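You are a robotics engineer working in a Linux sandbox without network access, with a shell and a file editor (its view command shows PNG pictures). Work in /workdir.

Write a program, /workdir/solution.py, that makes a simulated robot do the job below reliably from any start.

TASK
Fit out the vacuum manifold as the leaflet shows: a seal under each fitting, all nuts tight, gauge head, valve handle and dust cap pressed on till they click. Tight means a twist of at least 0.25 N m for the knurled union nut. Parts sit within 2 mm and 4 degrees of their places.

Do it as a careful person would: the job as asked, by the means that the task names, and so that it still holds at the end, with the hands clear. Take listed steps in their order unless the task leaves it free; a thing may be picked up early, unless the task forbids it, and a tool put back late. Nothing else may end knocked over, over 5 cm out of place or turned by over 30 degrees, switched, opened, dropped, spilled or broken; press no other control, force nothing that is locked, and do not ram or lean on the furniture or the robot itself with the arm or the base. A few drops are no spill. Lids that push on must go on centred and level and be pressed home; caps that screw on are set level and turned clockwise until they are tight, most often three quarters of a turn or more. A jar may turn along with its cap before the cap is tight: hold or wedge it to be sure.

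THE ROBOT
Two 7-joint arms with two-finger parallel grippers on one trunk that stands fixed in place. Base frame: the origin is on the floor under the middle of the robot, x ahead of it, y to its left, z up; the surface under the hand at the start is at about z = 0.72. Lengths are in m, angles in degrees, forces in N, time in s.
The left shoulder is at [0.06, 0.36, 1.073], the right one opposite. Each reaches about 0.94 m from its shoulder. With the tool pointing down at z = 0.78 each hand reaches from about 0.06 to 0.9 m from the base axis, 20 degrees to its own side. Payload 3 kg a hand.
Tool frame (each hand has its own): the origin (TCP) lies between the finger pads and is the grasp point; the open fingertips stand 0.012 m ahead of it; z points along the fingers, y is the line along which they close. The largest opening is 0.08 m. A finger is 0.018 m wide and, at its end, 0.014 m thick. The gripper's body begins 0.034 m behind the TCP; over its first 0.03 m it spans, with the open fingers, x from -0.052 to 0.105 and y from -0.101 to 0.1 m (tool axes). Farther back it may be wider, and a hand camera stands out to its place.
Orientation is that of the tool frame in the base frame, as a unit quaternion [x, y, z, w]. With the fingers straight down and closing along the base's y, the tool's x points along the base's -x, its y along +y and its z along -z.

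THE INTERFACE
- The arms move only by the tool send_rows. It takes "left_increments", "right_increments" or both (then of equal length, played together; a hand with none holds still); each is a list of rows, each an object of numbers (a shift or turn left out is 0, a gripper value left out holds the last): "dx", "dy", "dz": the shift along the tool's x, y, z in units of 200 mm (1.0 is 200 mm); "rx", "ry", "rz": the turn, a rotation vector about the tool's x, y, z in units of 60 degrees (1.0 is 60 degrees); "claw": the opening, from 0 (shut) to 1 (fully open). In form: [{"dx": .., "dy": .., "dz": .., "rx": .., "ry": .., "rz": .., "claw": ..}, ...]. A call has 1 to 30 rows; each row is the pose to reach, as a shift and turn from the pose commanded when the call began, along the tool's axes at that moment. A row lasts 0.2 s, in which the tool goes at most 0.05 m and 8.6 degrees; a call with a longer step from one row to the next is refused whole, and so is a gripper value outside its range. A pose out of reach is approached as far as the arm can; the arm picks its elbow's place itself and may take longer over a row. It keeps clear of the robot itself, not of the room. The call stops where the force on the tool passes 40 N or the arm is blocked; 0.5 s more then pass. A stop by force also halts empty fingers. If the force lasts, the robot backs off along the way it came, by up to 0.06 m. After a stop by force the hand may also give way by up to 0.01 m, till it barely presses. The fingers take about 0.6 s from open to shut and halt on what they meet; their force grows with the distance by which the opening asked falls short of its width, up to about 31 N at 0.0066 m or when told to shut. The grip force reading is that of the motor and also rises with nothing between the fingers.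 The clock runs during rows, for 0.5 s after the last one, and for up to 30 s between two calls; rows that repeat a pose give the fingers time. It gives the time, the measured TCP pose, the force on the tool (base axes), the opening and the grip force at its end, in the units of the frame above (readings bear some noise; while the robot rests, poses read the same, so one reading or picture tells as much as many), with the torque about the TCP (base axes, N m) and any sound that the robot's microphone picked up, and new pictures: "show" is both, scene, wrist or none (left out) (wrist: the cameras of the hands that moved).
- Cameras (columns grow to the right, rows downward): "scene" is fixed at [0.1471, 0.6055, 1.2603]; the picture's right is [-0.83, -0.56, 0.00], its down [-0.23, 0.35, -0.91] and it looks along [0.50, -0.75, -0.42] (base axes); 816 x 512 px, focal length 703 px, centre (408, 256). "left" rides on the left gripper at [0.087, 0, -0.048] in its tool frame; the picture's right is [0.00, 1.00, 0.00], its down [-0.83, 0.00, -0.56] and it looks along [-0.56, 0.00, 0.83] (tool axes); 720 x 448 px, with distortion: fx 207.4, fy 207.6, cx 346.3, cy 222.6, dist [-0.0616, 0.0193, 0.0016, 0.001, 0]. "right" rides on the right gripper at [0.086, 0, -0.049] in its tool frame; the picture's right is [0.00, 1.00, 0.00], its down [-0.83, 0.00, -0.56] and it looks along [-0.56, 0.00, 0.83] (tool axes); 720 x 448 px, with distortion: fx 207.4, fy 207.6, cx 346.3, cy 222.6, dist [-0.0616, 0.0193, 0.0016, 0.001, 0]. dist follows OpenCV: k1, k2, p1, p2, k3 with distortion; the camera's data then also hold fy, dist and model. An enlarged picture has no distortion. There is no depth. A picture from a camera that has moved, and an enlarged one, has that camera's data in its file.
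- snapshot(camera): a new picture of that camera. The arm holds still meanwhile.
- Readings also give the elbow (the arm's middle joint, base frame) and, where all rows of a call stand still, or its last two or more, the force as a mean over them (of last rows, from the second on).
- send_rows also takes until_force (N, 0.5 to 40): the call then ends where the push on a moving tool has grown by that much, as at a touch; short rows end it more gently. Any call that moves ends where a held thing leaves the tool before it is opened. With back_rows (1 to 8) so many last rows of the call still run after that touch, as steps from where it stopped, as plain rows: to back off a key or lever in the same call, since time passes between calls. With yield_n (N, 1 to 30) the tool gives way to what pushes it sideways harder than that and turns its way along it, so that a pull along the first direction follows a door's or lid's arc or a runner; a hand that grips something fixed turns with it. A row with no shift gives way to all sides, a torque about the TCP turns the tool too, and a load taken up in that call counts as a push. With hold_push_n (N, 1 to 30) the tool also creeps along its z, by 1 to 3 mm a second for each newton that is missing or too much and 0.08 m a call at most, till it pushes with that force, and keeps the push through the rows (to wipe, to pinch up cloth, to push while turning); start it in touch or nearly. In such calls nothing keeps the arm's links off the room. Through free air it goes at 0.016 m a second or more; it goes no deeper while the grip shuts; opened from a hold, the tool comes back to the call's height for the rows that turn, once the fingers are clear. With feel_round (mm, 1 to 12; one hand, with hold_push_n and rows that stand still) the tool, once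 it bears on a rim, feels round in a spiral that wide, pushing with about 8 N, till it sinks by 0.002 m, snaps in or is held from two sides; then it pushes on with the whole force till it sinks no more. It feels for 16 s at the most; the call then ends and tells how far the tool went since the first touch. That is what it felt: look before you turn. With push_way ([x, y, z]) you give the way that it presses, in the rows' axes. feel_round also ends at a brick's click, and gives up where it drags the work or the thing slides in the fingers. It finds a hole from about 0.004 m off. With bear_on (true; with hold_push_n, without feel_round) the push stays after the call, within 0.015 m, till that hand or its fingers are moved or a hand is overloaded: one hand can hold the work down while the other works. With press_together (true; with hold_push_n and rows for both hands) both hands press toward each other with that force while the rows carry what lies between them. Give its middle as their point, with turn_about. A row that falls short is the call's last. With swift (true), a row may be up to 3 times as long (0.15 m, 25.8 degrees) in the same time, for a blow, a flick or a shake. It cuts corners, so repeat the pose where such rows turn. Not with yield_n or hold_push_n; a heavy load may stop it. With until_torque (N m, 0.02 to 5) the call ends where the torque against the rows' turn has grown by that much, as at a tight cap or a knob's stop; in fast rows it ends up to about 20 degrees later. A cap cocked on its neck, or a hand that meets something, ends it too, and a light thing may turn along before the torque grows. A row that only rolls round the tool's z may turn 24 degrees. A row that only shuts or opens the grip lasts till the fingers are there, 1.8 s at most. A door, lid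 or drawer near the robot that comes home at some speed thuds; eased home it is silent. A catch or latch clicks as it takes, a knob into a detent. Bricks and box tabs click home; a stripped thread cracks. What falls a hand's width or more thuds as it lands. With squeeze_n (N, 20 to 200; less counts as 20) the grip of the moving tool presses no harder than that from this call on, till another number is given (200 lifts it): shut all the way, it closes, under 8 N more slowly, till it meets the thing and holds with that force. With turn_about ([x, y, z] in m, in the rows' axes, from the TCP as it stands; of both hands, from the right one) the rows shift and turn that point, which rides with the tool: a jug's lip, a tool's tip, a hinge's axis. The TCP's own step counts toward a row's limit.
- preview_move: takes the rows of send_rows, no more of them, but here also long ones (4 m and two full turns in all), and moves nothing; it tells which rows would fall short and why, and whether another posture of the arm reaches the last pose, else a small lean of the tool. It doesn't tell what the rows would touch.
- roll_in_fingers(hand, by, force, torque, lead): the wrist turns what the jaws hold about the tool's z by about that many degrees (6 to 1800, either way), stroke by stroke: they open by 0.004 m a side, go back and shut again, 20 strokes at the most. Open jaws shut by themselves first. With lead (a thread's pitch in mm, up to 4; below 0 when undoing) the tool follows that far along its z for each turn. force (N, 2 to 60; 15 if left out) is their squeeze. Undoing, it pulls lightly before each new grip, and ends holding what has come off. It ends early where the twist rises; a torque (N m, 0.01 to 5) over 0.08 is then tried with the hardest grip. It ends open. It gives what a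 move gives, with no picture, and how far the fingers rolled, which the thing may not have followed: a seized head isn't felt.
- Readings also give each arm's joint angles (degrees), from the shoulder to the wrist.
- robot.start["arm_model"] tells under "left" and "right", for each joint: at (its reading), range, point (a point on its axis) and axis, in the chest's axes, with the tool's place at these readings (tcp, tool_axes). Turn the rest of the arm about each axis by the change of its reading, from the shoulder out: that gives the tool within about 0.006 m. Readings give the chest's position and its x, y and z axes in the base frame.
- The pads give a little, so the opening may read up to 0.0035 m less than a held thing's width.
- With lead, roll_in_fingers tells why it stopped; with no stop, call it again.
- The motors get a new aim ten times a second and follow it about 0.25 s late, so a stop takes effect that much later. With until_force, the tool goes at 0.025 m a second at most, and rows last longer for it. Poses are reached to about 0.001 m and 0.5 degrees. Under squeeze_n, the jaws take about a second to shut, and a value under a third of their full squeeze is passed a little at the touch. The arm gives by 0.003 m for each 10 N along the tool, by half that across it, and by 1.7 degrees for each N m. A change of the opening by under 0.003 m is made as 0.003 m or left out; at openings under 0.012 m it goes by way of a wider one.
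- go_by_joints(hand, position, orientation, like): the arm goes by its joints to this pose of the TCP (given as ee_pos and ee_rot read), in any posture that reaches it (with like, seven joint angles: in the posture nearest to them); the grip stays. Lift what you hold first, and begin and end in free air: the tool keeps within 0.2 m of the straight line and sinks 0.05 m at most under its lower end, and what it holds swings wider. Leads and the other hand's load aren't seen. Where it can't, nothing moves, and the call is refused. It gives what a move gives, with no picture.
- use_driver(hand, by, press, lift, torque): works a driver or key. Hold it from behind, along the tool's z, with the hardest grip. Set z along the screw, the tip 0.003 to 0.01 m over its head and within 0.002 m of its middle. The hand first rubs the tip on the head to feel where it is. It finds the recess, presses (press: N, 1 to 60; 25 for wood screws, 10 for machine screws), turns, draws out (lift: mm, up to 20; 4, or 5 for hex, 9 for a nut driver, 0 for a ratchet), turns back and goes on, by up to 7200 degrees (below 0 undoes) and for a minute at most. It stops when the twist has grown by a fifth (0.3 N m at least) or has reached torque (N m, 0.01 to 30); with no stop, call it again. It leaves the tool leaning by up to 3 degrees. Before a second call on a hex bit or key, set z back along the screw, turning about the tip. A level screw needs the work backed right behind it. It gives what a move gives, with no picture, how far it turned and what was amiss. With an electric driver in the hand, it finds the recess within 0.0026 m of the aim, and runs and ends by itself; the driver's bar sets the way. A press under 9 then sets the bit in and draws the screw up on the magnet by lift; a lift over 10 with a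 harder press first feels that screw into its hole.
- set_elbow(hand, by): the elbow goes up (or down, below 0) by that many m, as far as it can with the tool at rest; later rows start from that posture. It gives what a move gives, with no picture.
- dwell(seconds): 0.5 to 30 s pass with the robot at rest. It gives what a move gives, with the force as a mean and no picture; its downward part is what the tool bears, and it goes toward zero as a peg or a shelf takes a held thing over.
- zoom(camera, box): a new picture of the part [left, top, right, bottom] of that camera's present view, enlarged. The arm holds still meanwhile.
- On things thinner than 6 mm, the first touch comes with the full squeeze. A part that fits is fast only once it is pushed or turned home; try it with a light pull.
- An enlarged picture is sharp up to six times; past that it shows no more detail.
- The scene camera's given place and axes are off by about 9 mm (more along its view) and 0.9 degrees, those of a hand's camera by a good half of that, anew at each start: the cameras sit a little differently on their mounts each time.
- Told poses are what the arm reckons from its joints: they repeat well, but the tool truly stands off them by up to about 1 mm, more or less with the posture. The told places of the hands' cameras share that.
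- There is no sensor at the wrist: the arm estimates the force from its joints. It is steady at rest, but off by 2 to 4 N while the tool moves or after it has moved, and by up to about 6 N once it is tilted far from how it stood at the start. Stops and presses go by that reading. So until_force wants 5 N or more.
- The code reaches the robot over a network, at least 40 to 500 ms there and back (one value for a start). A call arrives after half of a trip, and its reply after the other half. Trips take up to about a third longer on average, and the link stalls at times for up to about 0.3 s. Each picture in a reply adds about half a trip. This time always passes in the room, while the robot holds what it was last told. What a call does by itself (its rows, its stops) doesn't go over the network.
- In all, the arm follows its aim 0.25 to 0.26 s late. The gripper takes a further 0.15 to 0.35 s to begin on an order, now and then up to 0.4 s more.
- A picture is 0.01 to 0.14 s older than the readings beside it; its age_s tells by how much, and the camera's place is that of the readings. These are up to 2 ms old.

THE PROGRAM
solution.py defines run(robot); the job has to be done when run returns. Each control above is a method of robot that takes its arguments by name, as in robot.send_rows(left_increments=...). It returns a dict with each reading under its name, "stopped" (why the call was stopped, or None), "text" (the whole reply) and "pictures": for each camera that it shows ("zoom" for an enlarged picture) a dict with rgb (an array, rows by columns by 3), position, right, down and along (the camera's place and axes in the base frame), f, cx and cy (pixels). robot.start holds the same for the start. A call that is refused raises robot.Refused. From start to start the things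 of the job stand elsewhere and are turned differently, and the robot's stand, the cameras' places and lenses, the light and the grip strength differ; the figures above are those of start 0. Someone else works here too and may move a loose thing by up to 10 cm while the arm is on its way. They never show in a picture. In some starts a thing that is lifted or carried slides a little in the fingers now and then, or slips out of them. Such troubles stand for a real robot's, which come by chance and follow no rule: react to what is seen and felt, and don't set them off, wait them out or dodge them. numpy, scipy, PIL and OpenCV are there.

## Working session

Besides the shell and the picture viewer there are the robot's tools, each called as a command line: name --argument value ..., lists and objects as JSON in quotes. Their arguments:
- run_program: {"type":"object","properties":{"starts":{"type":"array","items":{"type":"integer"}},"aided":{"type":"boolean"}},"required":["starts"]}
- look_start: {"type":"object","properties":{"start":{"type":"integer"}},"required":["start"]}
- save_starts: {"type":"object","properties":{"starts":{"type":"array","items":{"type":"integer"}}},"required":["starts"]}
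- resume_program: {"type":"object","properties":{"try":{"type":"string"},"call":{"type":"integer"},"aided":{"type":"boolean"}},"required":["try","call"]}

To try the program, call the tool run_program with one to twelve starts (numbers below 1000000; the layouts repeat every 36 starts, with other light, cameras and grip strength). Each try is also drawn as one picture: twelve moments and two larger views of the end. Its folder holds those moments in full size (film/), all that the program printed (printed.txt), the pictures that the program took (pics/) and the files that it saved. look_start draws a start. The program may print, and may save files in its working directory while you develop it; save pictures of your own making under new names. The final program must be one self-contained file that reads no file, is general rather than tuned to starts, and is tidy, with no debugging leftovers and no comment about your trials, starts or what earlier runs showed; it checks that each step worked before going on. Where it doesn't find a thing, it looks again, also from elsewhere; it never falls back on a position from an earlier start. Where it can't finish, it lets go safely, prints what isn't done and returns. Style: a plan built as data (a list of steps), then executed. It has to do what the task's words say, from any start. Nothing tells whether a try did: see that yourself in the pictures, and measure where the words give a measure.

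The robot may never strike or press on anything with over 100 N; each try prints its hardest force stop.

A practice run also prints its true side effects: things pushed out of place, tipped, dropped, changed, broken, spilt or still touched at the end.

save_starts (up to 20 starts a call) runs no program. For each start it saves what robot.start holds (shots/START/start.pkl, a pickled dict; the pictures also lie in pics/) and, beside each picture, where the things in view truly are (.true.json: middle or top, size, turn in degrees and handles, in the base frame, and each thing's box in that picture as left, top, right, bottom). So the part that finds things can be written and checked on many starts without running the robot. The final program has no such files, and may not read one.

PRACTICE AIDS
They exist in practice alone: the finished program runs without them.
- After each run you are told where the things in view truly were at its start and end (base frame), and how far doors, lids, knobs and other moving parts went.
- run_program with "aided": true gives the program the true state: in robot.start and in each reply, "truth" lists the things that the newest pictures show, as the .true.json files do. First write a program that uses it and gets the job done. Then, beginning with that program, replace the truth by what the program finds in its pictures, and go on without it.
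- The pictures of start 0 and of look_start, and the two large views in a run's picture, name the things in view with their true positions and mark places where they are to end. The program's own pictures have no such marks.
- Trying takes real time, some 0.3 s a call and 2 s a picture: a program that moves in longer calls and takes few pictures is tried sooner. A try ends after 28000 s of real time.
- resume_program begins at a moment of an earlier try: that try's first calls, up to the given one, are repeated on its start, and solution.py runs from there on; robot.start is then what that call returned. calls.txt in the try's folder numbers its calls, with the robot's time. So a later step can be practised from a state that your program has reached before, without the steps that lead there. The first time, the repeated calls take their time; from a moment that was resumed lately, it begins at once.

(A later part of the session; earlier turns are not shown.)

```bash
cd /workdir && ls && wc -l src/*.py && cat src/a_head.py src/b_shape.py
```

```text
__pycache__
cal0.pkl
dev
grid.py
lg.sh
mk.sh
mounts.pkl
pics
runs
sheet.py
shots
solution.py
src
src_old
start0
t1.py
t10.py
t11.py
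t12.py
t13.py
t2.py
t3.py
t4.py
t5.py
t6.py
t7.py
t8.py
t9.py
tab.py
truth.py
v
vis.py
   74 src/a_head.py
  157 src/b_shape.py
  207 src/c_view.py
  259 src/d_bench.py
  222 src/e_arm.py
  156 src/f_choice.py
  465 src/g_job.py
 1540 total
"""Fit out the vacuum manifold: four seals, four fittings, four union nuts and three push-on tops.

Every part is a turned shape, so it is found by laying its outline on the edges in the hand cameras' pictures.
Grasps and paths are checked against a height map of the bench. The job itself is the list that plan() returns.
"""
import copy
import functools
import itertools
from collections import Counter
from dataclasses import dataclass, field, replace

import cv2
import numpy as np
from scipy.ndimage import maximum_filter1d
from scipy.optimize import least_squares
from scipy.spatial import ConvexHull, Delaunay, cKDTree
from scipy.spatial.transform import Rotation

MM = 0.001
AHEAD, LEFT, UP = np.eye(3)
TABLE = 0.72


class Trouble(Exception):
    """Something did not go as planned; the step is taken up again from what can be seen."""


class Lost(Trouble):
    """A part is no longer where it was known to be."""

    def __init__(self, text, near):
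        super().__init__(text)
        self.near = np.array([*near[:2], TABLE])


def unit(v):
    v = np.asarray(v, float)
    return v / np.linalg.norm(v, axis=-1, keepdims=True)


def spin(vector):
    """The rotation matrix of a rotation vector given in degrees."""
    return Rotation.from_rotvec(vector, degrees=True).as_matrix()


def angle_between(a, b):
    return float(np.degrees(np.arctan2(np.linalg.norm(np.cross(a, b)), np.dot(a, b))))


def across(axis):
    """Two unit vectors square to the axis and to each other."""
    u = unit(np.cross(axis, LEFT if abs(axis[1]) < 0.8 else AHEAD))
    return u, np.cross(axis, u)


def bearing(degrees):
    """The level unit vector at that angle from straight ahead."""
    a = np.radians(degrees)
    return np.stack([np.cos(a), np.sin(a), np.zeros_like(a)], axis=-1)


def apart(a, b):
    """The distance between points as seen from above."""
    return np.linalg.norm((np.asarray(a) - np.asarray(b))[..., :2], axis=-1)


def lattice(*ways):
    """All shifts made of steps along some directions; each way is (direction, reach, step)."""
    shifts = np.zeros((1, 3))
    for direction, reach, step in ways:
        count = int(round(reach / step))
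        shifts = (shifts[:, None] + np.arange(-count, count + 1)[:, None] * step * np.asarray(direction, float)).reshape(-1, 3)
    return shifts


# ---------------------------------------------------------------- the parts' shapes

RIM, LOBED = "rim", "lobed"
LOBES, LOBE_RISE = 8, 1.1 * MM
GREY = (0.08, 0.045)


class Shape:
    """A turned body. Each section is a closed line of (radius, height) in mm; a third entry marks a crisp or a lobed rim."""

    CELL = 0.1 * MM

    def __init__(self, *sections):
        self.sections = sections
        lines = [np.array([p[:2] for p in section], float) * MM for section in sections]
        self.corners = np.vstack(lines)
        self.rims = [(p[0] * MM, p[1] * MM, p[2] == LOBED) for section in sections for p in section if len(p) > 2]
        self.radius, self.height = self.corners.max(axis=0)
        self.lowest = self.corners[:, 1].min()
        self.middle = (self.height + self.lowest) / 2
        self.phase = 0.0
        solid = np.zeros((np.array([self.height - self.lowest, self.radius]) / self.CELL).astype(int) + 3, np.uint8)
        for line in lines:
            cv2.fillPoly(solid, [np.round((line - [0, self.lowest]) / self.CELL + [0, 1]).astype(np.int32)], 1)
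        self.solid = cv2.erode(solid, np.ones((3, 3), np.uint8)).astype(bool)
        sides = [(a, b) for line in lines for a, b in zip(line, np.roll(line, -1, axis=0))]
        self.walls = [(a, b) for a, b in sides if b[1] - a[1] > 2.5 * MM and min(a[0], b[0]) > 0]
        rings = np.vstack([np.linspace(a, b, int(np.linalg.norm(b - a) / MM) + 2)[1:] for a, b in sides])
        self.skin = np.vstack([r * bearing(np.linspace(0, 360, int(2 * np.pi * r / MM) + 2)) + h * UP for r, h in rings])

    def under(self, other, height):
        """This shape with another one set on it at that height."""
        return Shape(*self.sections, *([(p[0], p[1] + height / MM, *p[2:]) for p in section] for section in other.sections))

    def variants(self, count):
        """The shape at several turns of its lobes, if it has any."""
        if not any(lobed for _, _, lobed in self.rims):
            return [self]
        shapes = [copy.copy(self) for _ in range(count)]
        for k, shape in enumerate(shapes):
            shape.phase = 2 * np.pi * k / count
        return shapes

    def surface(self, base, axis):
        return base + self.skin @ np.array([*across(axis), axis])

    def lift(self, axis):
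        """How high the base is when the shape rests on a level surface with this axis."""
        return float(np.max(self.corners[:, 0] * np.hypot(axis[0], axis[1]) - self.corners[:, 1] * axis[2]))

    def meets(self, other):
        """How high over the other shape's base this one's is when, 2 mm off centre, it comes down on it."""
        under = np.where(self.solid.any(axis=0), self.solid.argmax(axis=0), 1e6)
        over = maximum_filter1d(np.where(other.solid.any(axis=0), len(other.solid) - other.solid[::-1].argmax(axis=0), -1e6), 41)
        return max(top - bottom for top, bottom in zip(over, under)) * self.CELL + other.lowest - self.lowest

    def hides(self, base, axis, points, eye):
        """Which of the points this body hides from the eye."""
        ray = unit(eye - points)
        start = points - base
        reach = np.hypot(self.radius, self.height - self.middle)
        nearest = np.sum((self.middle * axis - start) * ray, axis=1)
        first = np.maximum(nearest - reach, 0.35 * MM)
        steps = first[:, None] + np.maximum(nearest + reach - first, 0)[:, None] * np.linspace(0, 1, 48) ** 1.5
        h = (start @ axis)[:, None] + steps * (ray @ axis)[:, None]
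        squared = np.sum(start ** 2, axis=1)[:, None] + 2 * steps * np.sum(start * ray, axis=1)[:, None] + steps ** 2
        r = np.sqrt(np.maximum(squared - h * h, 0))
        row = np.clip((h - self.lowest) / self.CELL + 1.5, 0, self.solid.shape[0] - 1).astype(int)
        col = np.minimum(r / self.CELL + 0.5, self.solid.shape[1] - 1).astype(int)
        return self.solid[row, col].any(axis=1)

    def outline(self, base, axis, eye, step):
        """Points about a step apart, with their tangents, along the rims and flanks that the eye sees."""
        u, v = across(axis)
        points, tangents = [], []
        for r, h, lobed in self.rims:
            a = np.linspace(0, 2 * np.pi, max(12, int(2 * np.pi * r / step)), endpoint=False)[:, None]
            out, wave = np.cos(a) * u + np.sin(a) * v, LOBES * a + self.phase
            points.append(base + h * axis + (r + lobed * LOBE_RISE * (1 + np.cos(wave))) * out)
            tangents.append(unit(r * (np.cos(a) * v - np.sin(a) * u) - lobed * LOBE_RISE * LOBES * np.sin(wave) * out))
        rise = (eye - base) @ axis
        off = np.linalg.norm(eye - base - rise * axis) + 1e-9
        u = (eye - base - rise * axis) / off
        v = np.cross(axis, u)
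        for (r0, h0), (r1, h1) in self.walls:
            cos = (r0 + (r1 - r0) / (h1 - h0) * (rise - h0)) / off
            if abs(cos) < 0.9:
                count = max(2, int((h1 - h0) / step))
                t = (np.arange(count)[:, None] + 0.5) / count
                for side in (-1, 1):
                    out = cos * u + side * np.sqrt(1 - cos * cos) * v
                    run = (r1 - r0) * out + (h1 - h0) * axis
                    points.append(base + r0 * out + h0 * axis + t * run)
                    tangents.append(np.tile(unit(run), (count, 1)))
        points, tangents = np.vstack(points), np.vstack(tangents)
        seen = ~self.hides(base, axis, points, eye)
        return points[seen], tangents[seen]


@dataclass(eq=False)
class Kind:
    name: str
    shape: Shape
    seat: float          # mm from the port's top up to its base, once it is set on
    tint: tuple = GREY   # log(red / green) and log(blue / green), against the table's
    width: float = 19    # mm across, where the pads hold it
    holds: tuple = ()    # mm over its base at which it may be held, the best first
    lying: float = 90    # degrees that its axis leans when it lies on its side
    sinks: float = 0     # mm that it goes down when it is made fast

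    def likeness(self, tint):
        """How well a tint, paler or deeper, matches this kind's."""
        own, seen = np.subtract(self.tint, GREY), np.subtract(tint, GREY)
        depth = np.clip(seen @ own / (own @ own + 1e-9), 0.35, 1.8)
        return float(np.exp(-np.sum((seen - depth * own) ** 2) / (0.12 + 0.15 * depth * np.linalg.norm(own)) ** 2))

    def resting_axes(self):
        """Upright, upside down, and on its side in many directions."""
        lean = np.radians(self.lying)
        return [UP, -UP, *(np.sin(lean) * bearing(np.arange(0, 360, 15.0)) + np.cos(lean) * UP)]


FLANGE = [(0, 4.5), (10.5, 4.5), (10.5, 0.8, RIM), (11.3, 0, RIM), (15, 0), (15.5, 0.5, RIM), (15.5, 6.4, RIM), (15, 7, RIM)]
PORT = Kind("port", Shape([
    (10.35, -14), (16, -14), (16, -12.5), (17, -11.75, RIM), (17, -1.4, RIM), (16.1, -0.5, RIM), (15.55, 0, RIM), (11.3, 0, RIM),
    (10.35, -1.1, RIM)]), seat=0)
SEAL = Kind("seal", Shape([
    (7.95, 0.5), (8.4, 0), (9.25, 0), (10.05, 1, RIM), (10.05, 4), (13.35, 4), (15.05, 6, RIM), (13.35, 8, RIM), (10.05, 8, RIM),
    (10.05, 11, RIM), (9.25, 12, RIM), (8.4, 12), (7.95, 11.5, RIM)]), seat=-4, width=30, holds=(6,))
SENSOR = Kind("sensor tube", Shape(FLANGE + [
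    (9.5, 7, RIM), (9.5, 39, RIM), (8.5, 40, RIM), (6, 40.5, RIM), (6, 53, RIM), (5, 54, RIM), (0, 54)]),
    seat=4, holds=(27, 21, 33, 36), lying=79.6)
VALVE = Kind("vent valve", Shape(FLANGE + [
    (9.5, 7, RIM), (9.5, 31, RIM), (8.5, 32, RIM), (4, 32.4, RIM), (4, 47, RIM), (3, 48, RIM), (0, 48)]),
    seat=4, tint=(0.25, -0.4), holds=(23, 19, 27), lying=74.2)
BARB = Kind("hose barb", Shape(FLANGE + [
    (9.5, 7, RIM), (9.5, 23, RIM), (8.5, 24, RIM), (6.9, 24.3, RIM), (5.9, 30), (6.9, 30.3, RIM), (5.9, 36), (6.9, 36.3, RIM),
    (5.9, 42), (6.9, 42.3, RIM), (5.9, 48), (6.9, 48.3, RIM), (5.8, 54, RIM), (4.25, 54, RIM), (4.25, 44), (0, 44)]),
    seat=4, tint=(0.5, -0.21), holds=(19, 17), lying=78.5)
STUB = Kind("blanking stub", Shape(FLANGE + [
    (8.5, 7, RIM), (8.5, 16), (9.3, 16), (9.3, 33.5), (8.4, 33.5, RIM), (7.85, 34, RIM), (0, 34)]),
    seat=4, tint=(-0.25, 0.45), holds=(24, 20, 29), lying=77)
NUT = Kind("union nut", Shape([
    (18.5, 0, RIM), (21.4, 0), (22, 0.6, RIM), (22, 2), (22.7, 2), (22.7, 20.5), (22, 20.5), (22, 21.75, RIM), (20.95, 22.8, RIM),
    (11.1, 22.8, RIM), (10.15, 21.85, RIM), (10.15, 19.6, RIM), (18.5, 19)]), seat=-2.7, width=45.5, holds=(12, 16, 19), sinks=5.3)
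HEAD = Kind("gauge head", Shape([
    (0, 13), (6.3, 13), (6.3, 0, RIM), (18.6, 0), (19, 0.35, RIM), (19, 13.1, RIM), (18.6, 14), (19, 14.75, RIM), (19, 38.6, RIM),
    (18, 39.8, RIM), (17.55, 40.5), (17.55, 42.15, RIM), (16.05, 43.7, RIM), (3.05, 44, RIM), (2.45, 44.8, RIM), (0, 44.8)]),
    seat=48.5, tint=(-0.19, -0.16), width=38, holds=(26, 20, 34), sinks=3.5)
HANDLE = Kind("valve handle", Shape([
    (0, 11), (4.2, 11), (4.2, 0, RIM), (9, 0, RIM), (9, 3), (15.5, 3, LOBED), (15.5, 5), (15.5, 7), (15.5, 9), (15.5, 11), (15.5, 13),
    (15.5, 13.5, LOBED), (15.4, 14, RIM), (8.5, 14, RIM), (8, 15, RIM), (0, 15)]), seat=42.5, width=35, holds=(8.5, 11), sinks=2)
CAP = Kind("dust cap", Shape([
    (0, 16), (7, 16), (7, 0, RIM), (9.7, 0), (10.3, 0.65, RIM), (10.3, 16, RIM), (10, 17), (10.3, 18), (10.3, 18.75, RIM),
    (9.05, 20, RIM), (0, 20)]), seat=43.5, tint=(0.72, 0.02), width=20.6, holds=(11, 15), sinks=2)
STOCK = 4 * [SEAL, NUT] + [SENSOR, VALVE, BARB, STUB, HEAD, HANDLE, CAP]
```

```bash
cd /workdir && cat src/c_view.py
```

```text
# ---------------------------------------------------------------- pictures

@dataclass
class Fit:
    shape: Shape
    base: np.ndarray
    axis: np.ndarray
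    score: float = 0.0  # the share of the visible outline that lies on edges
    share: float = 1.0  # the share of the outline that is visible

    @property
    def centre(self):
        return self.base + self.shape.middle * self.axis

    def turned(self, axis):
        return Fit(self.shape, self.centre - self.shape.middle * axis, axis)

    def carried(self, origin, axes):
        """This fit, given in a frame with that origin and those axes, in the base frame."""
        return Fit(self.shape, origin + axes @ self.base, axes @ self.axis, self.score, self.share)

    def within(self, origin, axes):
        """This fit in a frame with that origin and those axes."""
        return self.carried(-origin @ axes, axes.T)

    @property
    def screen(self):
        return functools.partial(self.shape.hides, self.base, self.axis)


@dataclass
class Camera:
    mount: np.ndarray = field(default_factory=lambda: np.zeros(6))  # its shift and turn from where it is told to be
    table: np.ndarray = None                                        # the log colour that the table has in its pictures


class View:
    """An enlarged picture from a hand camera, with its edges. Screens tell which points are hidden in it."""

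    def __init__(self, picture, camera, screens=()):
        self.rgb, self.camera, self.screens = picture["rgb"], camera, list(screens)
        self.f, self.centre = picture["f"], np.array([picture["cx"], picture["cy"]]) - 0.5
        self.told_axes = Rotation.from_matrix(np.array([picture[k] for k in ("right", "down", "along")]).T).as_matrix()
        self.told_eye = np.array(picture["position"], float)
        self.size = np.array(self.rgb.shape[1::-1])
        self.remount(camera.mount)
        self.find_edges()

    def remount(self, mount):
        """Correct the told camera pose by a shift and a turn in the camera's own axes."""
        self.eye = self.told_eye + self.told_axes @ mount[:3]
        self.axes = self.told_axes @ spin(mount[3:])

    def logs(self, blur):
        return np.log(cv2.GaussianBlur(self.rgb.astype(np.float32), (0, 0), blur) + 30)

    def find_edges(self):
        image = self.logs(0.9)
        gx = cv2.Scharr(image, -1, 1, 0, scale=1 / 32)
        gy = cv2.Scharr(image, -1, 0, 1, scale=1 / 32)
        xx, yy, xy = (gx * gx).sum(2), (gy * gy).sum(2), (gx * gy).sum(2)
        strength = np.sqrt(np.hypot(xx - yy, 2 * xy))
        angle = 0.5 * np.arctan2(2 * xy, xx - yy)
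        floor = max(0.008, 2.6 * float(np.percentile(strength, 35)))
        nx, ny = np.cos(angle), np.sin(angle)
        cols, rows = np.meshgrid(*(np.arange(n, dtype=np.float32) for n in self.size))
        ahead = cv2.remap(strength, cols + nx, rows + ny, cv2.INTER_LINEAR, borderValue=9)
        behind = cv2.remap(strength, cols - nx, rows - ny, cv2.INTER_LINEAR, borderValue=9)
        crest = (strength > floor) & (strength >= ahead) & (strength > behind)
        s, a, b = strength[crest], ahead[crest], behind[crest]
        self.normals = np.column_stack([nx[crest], ny[crest]]).astype(float)
        self.edges = np.column_stack([cols[crest], rows[crest]]) + self.normals * (0.5 * (a - b) / (2 * s - a - b))[:, None]
        self.weights = s * s / (s * s + (1.8 * floor) ** 2)
        self.tree = cKDTree(self.edges)
        self.grain = np.zeros(strength.shape + (2,), np.float32)
        self.grain[crest] = self.weights[:, None] * np.column_stack([np.cos(2 * angle[crest]), np.sin(2 * angle[crest])])
        self.blurred = (None, None)

    def project(self, points):
        local = (points - self.eye) @ self.axes
        return local[..., :2] / np.maximum(local[..., 2:], 1e-3) * self.f + self.centre

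    def on_level(self, pixels, z):
        flat = (np.asarray(pixels, float) - self.centre) / self.f
        rays = np.concatenate([flat, np.ones(flat.shape[:-1] + (1,))], axis=-1) @ self.axes.T
        return self.eye + rays * ((z - self.eye[2]) / np.minimum(rays[..., 2:], -0.05))

    def shows(self, points, margin=2):
        pixels = self.project(points)
        return np.all((pixels >= margin) & (pixels <= self.size - 1 - margin), axis=-1)

    def clear(self, points, screens=()):
        """Which points are in the picture and not hidden."""
        keep = self.shows(points)
        for screen in (*self.screens, *screens):
            keep[keep] = ~screen(points[keep], self.eye)
        return keep

    def pixel(self, point):
        """The size of a pixel at a point."""
        return max((point - self.eye) @ self.axes[:, 2], 0.02) / self.f

    def trace(self, fit, step, screens=()):
        """A part's outline where the picture can show it: points, pixels, normals, and the share that is left."""
        points, tangents = fit.shape.outline(fit.base, fit.axis, self.eye, step)
        keep = self.clear(points, screens)
        pixels = self.project(points[keep])
        run = self.project(points[keep] + 1e-5 * tangents[keep]) - pixels
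        run /= np.linalg.norm(run, axis=1, keepdims=True) + 1e-12
        return points[keep], pixels, run[:, ::-1] * [-1, 1], float(keep.mean())

    def match(self, pixels, normals, gate):
        """For each outline point, how far along its normal the nearest edge of like direction lies, and its weight."""
        far, index = self.tree.query(pixels, k=10, distance_upper_bound=gate + 1.0)
        index = np.minimum(index, len(self.edges) - 1)
        far = np.where(np.abs(np.einsum("nkc,nc->nk", self.normals[index], normals)) > 0.92, far, np.inf)
        rows, best = np.arange(len(pixels)), far.argmin(axis=1)
        chosen = index[rows, best]
        gap = np.sum((self.edges[chosen] - pixels) * normals, axis=1)
        return gap, np.isfinite(far[rows, best]) * np.clip(1 - (gap / gate) ** 2, 0, 1) ** 2 * self.weights[chosen]

    def sweep(self, fit, shifts, blur, screens=()):
        """The shift of a part at which edges of like direction, blurred by so many pixels, best cover its outline."""
        points, _, normals, share = self.trace(fit, max(1.5 * MM, 4 * self.pixel(fit.base)), screens)
        if len(points) < 12:
            return Fit(fit.shape, fit.base, fit.axis, 0.0, share)
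        if self.blurred[0] != blur:
            self.blurred = blur, cv2.GaussianBlur(self.grain, (0, 0), blur) * (2.5 * blur)
        wanted = np.column_stack([normals[:, 0] ** 2 - normals[:, 1] ** 2, 2 * normals[:, 0] * normals[:, 1]]).astype(np.float32)
        local = ((points - self.eye) @ self.axes).astype(np.float32)
        scores = []
        for chunk in np.array_split((shifts @ self.axes).astype(np.float32), len(shifts) // 1000 + 1):
            scale = np.float32(self.f) / np.maximum(local[:, 2] + chunk[:, 2:], 1e-3)
            cols, rows = ((local[:, k] + chunk[:, k:k + 1]) * scale + np.float32(self.centre[k]) for k in (0, 1))
            found = cv2.remap(self.blurred[1], cols, rows, cv2.INTER_LINEAR)
            scores.append(np.clip(found[..., 0] * wanted[:, 0] + found[..., 1] * wanted[:, 1], -0.3, 1.0).mean(axis=1))
        scores = np.concatenate(scores)
        return Fit(fit.shape, fit.base + shifts[scores.argmax()], fit.axis, float(scores.max()), share)

    def tint(self, fit, screens=()):
        """The tint of a part's visible surface."""
        points = fit.shape.surface(fit.base, fit.axis)[::13]
        points = points[self.clear(points, [fit.screen, *screens])]
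        if not len(points):
            return GREY
        cols, rows = np.round(self.project(points)).astype(int).T
        red, green, blue = np.median(np.log(self.rgb[rows, cols] + 30.0), axis=0) - self.camera.table
        return red - green, blue - green


def settle(views, fit, ways, turns=(), screens=(), gates=(3.0, 2.2, 1.6, 1.2, 1.2)):
    """Draw a part's outline onto the nearest edges. Ways and turns are the shifts and rotation vectors that it may well take."""
    ways, turns = np.reshape(ways, (-1, 3)), np.radians(np.reshape(turns, (-1, 3)))
    moved = np.zeros(len(ways) + len(turns))
    for gate in gates:
        stiffness, pull, weights, shares = np.eye(len(moved)), -moved, [], []
        for view in views:
            points, pixels, normals, share = view.trace(fit, max(0.7 * MM, 2.5 * view.pixel(fit.base)), screens)
            shares.append(share)
            if len(points) < 12:
                continue
            gap, weight = view.match(pixels, normals, gate)
            motions = [*ways, *(np.cross(turn, points - fit.centre) for turn in turns)]
            slopes = np.array([np.sum((view.project(points + 0.01 * m) - pixels) * normals, axis=1) / 0.01 for m in motions])
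            stiffness, pull = stiffness + slopes * weight @ slopes.T / 1.5 ** 2, pull + slopes * weight @ gap / 1.5 ** 2
            weights.append(weight)
        if not weights:
            return Fit(fit.shape, fit.base, fit.axis, 0.0, 0.0)
        change = np.linalg.solve(stiffness, pull)
        moved += change
        axis = spin(np.degrees(change[len(ways):] @ turns)) @ fit.axis
        fit = Fit(fit.shape, fit.centre + change[:len(ways)] @ ways - fit.shape.middle * axis, axis,
                  float(np.concatenate(weights).mean()), max(shares))
    return fit


def best(fits):
    return max(fits, key=lambda fit: fit.score * min(1.0, 0.3 + fit.share * 1.4))


def locate(view, fit, ways, turns=(), screens=()):
    """Fit a part that may have shifted by up to each of the ways, and turned by about each of the turns."""
    pixel = view.pixel(fit.centre)
    sight = unit(fit.centre - view.eye)
    reaches = np.linalg.norm(ways, axis=1)
    directions = np.array(ways) / reaches[:, None]
    seen = np.maximum(np.linalg.norm(np.cross(directions, sight), axis=1), fit.shape.radius / np.linalg.norm(fit.centre - view.eye))
    blur = max(1.5, round(float(np.max(reaches * seen)) / pixel / 24, 1))
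    shifts = lattice(*zip(directions, reaches, 1.4 * blur * pixel / seen))
    axes = [spin(np.array(signs) @ np.reshape(turns, (-1, 3))) @ fit.axis for signs in itertools.product((0, -1, 1), repeat=len(turns))]
    fit = best(view.sweep(Fit(shape, fit.base, fit.axis).turned(axis), shifts, blur, screens)
               for axis in axes for shape in fit.shape.variants(3))
    shifts = lattice(*zip(directions, np.minimum(reaches, 1.5 * blur * pixel / seen), 1.2 * pixel / seen))
    fit = best(view.sweep(Fit(shape, fit.base, fit.axis), shifts, 1.2, screens) for shape in fit.shape.variants(8))
    return settle([view], fit, ways, turns, screens)


def level(reach):
    return [reach * AHEAD, reach * LEFT]


def facing(view, point, reach, depth):
    """Ways across and along the line of sight."""
    sight = unit(point - view.eye)
    return [reach * way for way in across(sight)] + [depth * sight]
```

```bash
cd /workdir && cat src/d_bench.py
```

```text
# ---------------------------------------------------------------- the bench

PITCH = 78 * MM
PORT_TOP = TABLE + 76 * MM
SPOT = 48 * MM


@dataclass(eq=False)
class Part:
    kind: Kind
    fit: Fit = None     # where it is; None while it is lost or in a hand
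    fast: bool = False  # screwed tight or clicked home


class Relief:
    """Heights over the bench, on a grid of millimetres."""

    ORIGIN = np.array([0.15, -0.95])
    SIZE = (1050, 1550)

    def __init__(self, heights=None, fits=()):
        self.heights = np.full(self.SIZE, TABLE, np.float32) if heights is None else heights.astype(np.float32)
        for fit in fits:
            points = fit.shape.surface(fit.base, fit.axis)
            np.maximum.at(self.heights, self.cells(points), points[:, 2].astype(np.float32))

    @classmethod
    def grid(cls, every=1):
        xs, ys = (cls.ORIGIN[k] + np.arange(0, cls.SIZE[k], every) * MM for k in (0, 1))
        return np.stack(np.broadcast_arrays(xs[:, None], ys, TABLE), axis=-1).astype(np.float32)

    def cells(self, points):
        return tuple(np.clip((points[..., k] - self.ORIGIN[k]) / MM + 0.5, 0, self.SIZE[k] - 1).astype(int) for k in (0, 1))

    def at(self, points):
        return self.heights[self.cells(points)]

    def gap(self, points):
        """The least height of the points over the relief."""
        return float(np.min(points[:, 2] - self.at(points)))

    def widened(self, margin):
        size = 2 * round(margin / MM) + 1
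        return Relief(cv2.dilate(self.heights, cv2.getStructuringElement(cv2.MORPH_ELLIPSE, (size, size))))

    def screen(self, points, eye):
        ray = unit(eye - points)
        steps = points[:, None] + ray[:, None] * np.linspace(4 * MM, 0.15, 60)[:, None]
        return np.any((self.at(steps) > steps[..., 2] + 2 * MM) & (steps[..., 2] < eye[2]), axis=1)


class Bench:
    """What stands where: the manifold, the leaflets, other people's things, and the parts of the job."""

    def __init__(self, ports, views):
        self.ports = ports
        self.along = unit(ports[0] - ports[-1])
        self.front = np.cross(UP, self.along)
        self.stacks = [[Part(PORT, Fit(PORT.shape, port, UP), True)] for port in ports]
        self.parts = [Part(kind) for kind in STOCK]
        self.fixed = self.manifold()
        self.strange = np.zeros(Relief.SIZE, bool)
        self.mistaken = []
        self.note_leaflets(views)

    def manifold(self):
        offset = Relief.grid() - self.ports.mean(axis=0).astype(np.float32)
        along, front = np.abs(offset @ self.along) / MM, offset @ self.front / MM

        def tube(radius, length):
            return (33 + np.sqrt(np.maximum(radius ** 2 - front ** 2, 0))) * (np.abs(front) <= radius) * (along <= length)

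        plate = 6.0 * (along <= 161) * (front <= 52) * (front >= -39)
        bolts = 11 * (np.abs(along - 150) <= 6) * ((np.abs(front - 42) <= 6) | (np.abs(front + 29) <= 6))
        saddles = 33 * (np.abs(along - 78) <= 10) * (np.abs(front) <= 28)
        return TABLE + np.max([plate, bolts, saddles, tube(20, 155), tube(24, 156) * (along >= 147)], axis=0) * MM

    def relief(self, without=(), strange=0.075, more=()):
        """The bench with the parts on it. Strange things are taken to be so high."""
        parts = [stack[0] for stack in self.stacks] + self.parts
        fits = [part.fit for part in parts if part.fit and part not in without]
        return Relief(np.maximum(self.fixed, TABLE + self.strange * strange), [*fits, *more])

    def missing(self):
        return [part for part in self.parts if not part.fit]

    def loose(self):
        return [part for part in self.parts if part.fit and not any(part in stack for stack in self.stacks)]

    def fitted(self, kind, port):
        return next((part for part in self.stacks[port] if part.kind is kind), None)

    def seat(self, kind, port, fast=False):
        return Fit(kind.shape, self.ports[port] + (kind.seat - fast * kind.sinks) * MM * UP, UP)

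    def pile(self, port):
        """A port with all that is on it, as one shape."""
        shape = PORT.shape
        for part in self.stacks[port][1:]:
            shape = shape.under(part.kind.shape, part.fit.base[2] - PORT_TOP)
        return Fit(shape, self.ports[port], UP)

    def note_leaflets(self, views):
        """A big white patch is a leaflet: a board that leans back from its near edge."""
        grid = Relief.grid(3)
        white, seen = np.zeros((2, *grid.shape[:2]))
        for view in views:
            above = view.logs(1.0) - view.camera.table
            mask = cv2.morphologyEx((above.min(axis=2) > 0.3).astype(np.uint8), cv2.MORPH_CLOSE, np.ones((7, 7), np.uint8))
            white += cv2.remap(mask, view.project(grid).astype(np.float32), None, cv2.INTER_NEAREST) * view.shows(grid)
            seen += view.shows(grid)
        behind = (grid - self.ports[0]) @ self.front < -0.05
        mask = cv2.morphologyEx(((white > 0.6 * seen) & behind).astype(np.uint8), cv2.MORPH_OPEN, np.ones((3, 3), np.uint8))
        count, labels, stats, _ = cv2.connectedComponentsWithStats(cv2.dilate(mask, np.ones((5, 5), np.uint8)))
        for label in range(1, count):
            if stats[label, cv2.CC_STAT_AREA] * (3 * MM) ** 2 > 0.005:
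                self.add_board(grid[(labels == label) & (mask > 0)].astype(float))

    def add_board(self, patch):
        hull = patch[ConvexHull(patch[:, :2]).vertices]
        runs = np.roll(hull, -1, axis=0) - hull
        backs = np.cross(UP, unit(runs))
        k = np.argmax(np.linalg.norm(runs, axis=1) * (backs @ self.front < -0.94))
        foot = patch[(patch - hull[k]) @ backs[k] < 0.02]
        reach = (foot - hull[k]) @ unit(runs[k])
        offset = Relief.grid() - hull[k].astype(np.float32)
        along, back = offset @ unit(runs[k]), offset @ backs[k] + 3 * MM
        inside = (along > reach.min() - 4 * MM) & (along < reach.max() + 4 * MM) & (back > 0) & (back < 0.2)
        self.fixed = np.maximum(self.fixed, TABLE + inside * np.minimum(2.1 * back + 3 * MM, 0.27))

    def note_strangers(self, views):
        """Mark what has crisp edges in the pictures, is no painted line, and is none of the known things or their shadows."""
        grid = Relief.grid(2)
        odd, yellow, seen = np.zeros((3, *grid.shape[:2]))
        for view in views:
            crisp = (np.linalg.norm(view.grain, axis=2) > 0.7).astype(np.uint8)
            crisp = cv2.morphologyEx(crisp, cv2.MORPH_CLOSE, np.ones((13, 13), np.uint8))
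            _, labels, stats, _ = cv2.connectedComponentsWithStats(1 - crisp, connectivity=4)
            filled = (labels == 0) | (stats[labels, cv2.CC_STAT_AREA] * view.pixel(view.on_level(view.size / 2, TABLE)) ** 2 < 0.008)
            red, _, blue = (view.logs(1.0) - view.camera.table).transpose(2, 0, 1)
            pixels, shown = view.project(grid).astype(np.float32), view.shows(grid)
            odd += cv2.remap(filled.astype(np.uint8), pixels, None, cv2.INTER_NEAREST) * shown
            yellow += cv2.remap((red - blue > 0.25).astype(np.uint8), pixels, None, cv2.INTER_NEAREST) * shown
            seen += shown
        paint = cv2.morphologyEx((yellow > 0.3 * seen).astype(np.uint8), cv2.MORPH_CLOSE, np.ones((31, 1), np.uint8))
        paint = cv2.dilate(cv2.morphologyEx(paint, cv2.MORPH_OPEN, np.ones((101, 1), np.uint8)), np.ones((7, 7), np.uint8))
        relief = self.relief(strange=0).widened(14 * MM)
        mask = (odd > 0.6 * seen) & (relief.heights[::2, ::2] < TABLE + MM) & (paint == 0)
        for view in views:
            mask[mask] = ~(view.shows(grid[mask]) & relief.screen(grid[mask], view.eye))
        mask = cv2.morphologyEx(mask.astype(np.uint8), cv2.MORPH_OPEN, np.ones((6, 6), np.uint8))
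        self.strange = cv2.resize(mask, Relief.SIZE[::-1], interpolation=cv2.INTER_NEAREST) > 0


def busy_spots(views, z, takes, wanted=None):
    """The middles of the squares on a level in which there are edges, each with the views that show it from nearest."""
    spots = {}
    for view in views:
        points = view.on_level(view.edges, z + 8 * MM)
        counts = view.weights if wanted is None else view.weights * wanted(view)
        squares, which = np.unique(np.floor(points[:, :2] / SPOT).astype(int), axis=0, return_inverse=True)
        for square, count in zip(squares, np.bincount(which.ravel(), counts)):
            middle = np.append((square + 0.5) * SPOT, z)
            if count * view.pixel(middle) > 12 * MM and view.shows(middle):
                whole = view.shows(middle, SPOT / view.pixel(middle))
                spots.setdefault(tuple(square), []).append((apart(view.eye, middle) - whole, middle, view))
    return [(middle, view) for shown in spots.values() for _, middle, view in sorted(shown, key=lambda s: s[0])[:takes]]


def scan(spots, shape, axes, keep, taken=None):
    """The best distinct free places for a shape that rests on the spots' level with one of the axes: pairs of fit and view."""
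    found = []
    for (middle, view), axis in itertools.product(spots, axes):
        step = max(2.6 * view.pixel(middle), 2 * MM)
        shifts = lattice((AHEAD, SPOT / 2 + MM, step), (LEFT, SPOT / 2 + MM, step))
        if taken:
            shifts = shifts[taken.at(middle + shifts) < middle[2] + 8 * MM]
        base = middle + UP * (shape.lift(axis) + shape.lowest) - shape.middle * axis * [1, 1, 0]
        blur = round(step / view.pixel(middle) / 1.3 * 2) / 2
        if len(shifts):
            found.append((best(view.sweep(Fit(variant, base, axis), shifts, blur) for variant in shape.variants(3)), view))
    chosen = []
    for fit, view in sorted(found, key=lambda pair: -pair[0].score * pair[0].share):
        twin = any(apart(fit.centre, other.centre) < 6 * MM and fit.axis @ other.axis > 0.95 for other, _ in chosen)
        if len(chosen) < keep and not twin:
            chosen.append((fit, view))
    return chosen


def find_ports(views):
    """The tops of the four ports, from the gauge's end, which is on the left of one who reads the labels."""
    fits = [settle([view], fit, level(3 * MM)) for fit, view in scan(busy_spots(views, PORT_TOP, 1), PORT.shape, [UP], 20)]
    rows = []
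    for first, last in itertools.permutations(fits, 2):
        if first.base[1] > last.base[1] and abs(apart(first.base, last.base) - 3 * PITCH) < 0.015:
            row = np.linspace(first.base, last.base, 4)
            scores = [max((fit.score for fit in fits if apart(fit.base, port) < 8 * MM), default=0) for port in row]
            rows.append((sum(scores), row))
    score, row = max(rows, key=lambda pair: pair[0], default=(0, None))
    return row if score > 0.9 else None


def calibrate(views, ports):
    """Find how the views' camera sits on its hand from where it shows the ports. Gives the ports' true places too."""
    def row(x):
        heading = np.degrees(np.arctan2(*(ports[0] - ports[-1])[1::-1])) + x[8]
        return ports.mean(axis=0) + [*x[6:8], 0] + np.outer([1.5, 0.5, -0.5, -1.5], PITCH * bearing(heading))

    def errors(x):
        misses = [x[:6] / [6 * MM, 6 * MM, 6 * MM, 0.5, 0.5, 0.5] / 2]
        for view, port, pixel, size in sightings:
            view.remount(x[:6])
            misses.append((view.project(row(x)[port]) - pixel) * size / (0.2 * MM))
        return np.concatenate(misses)

    x = np.append(views[0].camera.mount, np.zeros(3))
    for reach, depth in ((22 * MM, 12 * MM), (4 * MM, 2 * MM)):
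        sightings = []
        for view, (port, top) in itertools.product(views, enumerate(row(x))):
            view.remount(x[:6])
            if view.shows(top, 12 * MM / view.pixel(top)):
                fit = locate(view, Fit(PORT.shape, top, UP), facing(view, top, reach, depth))
                if fit.score > 0.3:
                    sightings.append((view, port, view.project(fit.base), view.pixel(top)))
        if len({view for view, *_ in sightings}) < 3:
            raise Trouble("too few pictures show the ports")
        x = least_squares(errors, x, loss="soft_l1", x_scale=[MM, MM, MM, 1, 1, 1, MM, MM, 1]).x
    if np.median(np.abs(errors(x))) > 3:
        raise Trouble("the pictures of the ports do not agree")
    views[0].camera.mount = x[:6]
    return row(x)


def identify(bench, views, upright):
    """Give each of the missing parts the best free place at which the pictures show a thing of its kind."""
    relief = bench.relief(strange=0)
    screens, known = [relief.screen], relief.widened(3 * MM)

    def unexplained(view):
        rays = [view.on_level(view.edges, TABLE + height * MM) for height in range(0, 140, 6)]
        return ~np.any([known.at(ray) > ray[:, 2] + MM for ray in rays], axis=0)

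    spots = busy_spots(views, TABLE, 2, unexplained)
    sightings = []
    for kind in dict.fromkeys(part.kind for part in bench.missing()):
        for fit, view in scan(spots, kind.shape, [UP] if upright else kind.resting_axes(), 10 + 2 * STOCK.count(kind), known):
            turns = [] if abs(fit.axis[2]) > 0.9 else [8 * UP]
            fit = locate(view, fit, level(3 * MM), turns, screens)
            if fit.score > 0.2 and fit.share > 0.3:
                fit = settle([other for other in views if other.shows(fit.centre)], fit, level(2 * MM), turns, screens, (2.0, 1.5, 1.5))
                sightings.append((fit.score * kind.likeness(view.tint(fit, screens)), kind, fit))
    for score, kind, fit in sorted(sightings, key=lambda s: -s[0]):
        waiting = [part for part in bench.missing() if part.kind is kind]
        free = all(apart(fit.centre, other.fit.centre) > 0.7 * (fit.shape.radius + other.fit.shape.radius) for other in bench.loose())
        mistaken = any(fit.shape.sections is wrong.shape.sections and apart(fit.centre, wrong.centre) < 5 * MM
                       and fit.axis @ wrong.axis > 0.9 for wrong in bench.mistaken)
        if waiting and free and not mistaken and score > 0.27:
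            waiting[0].fit = fit
```

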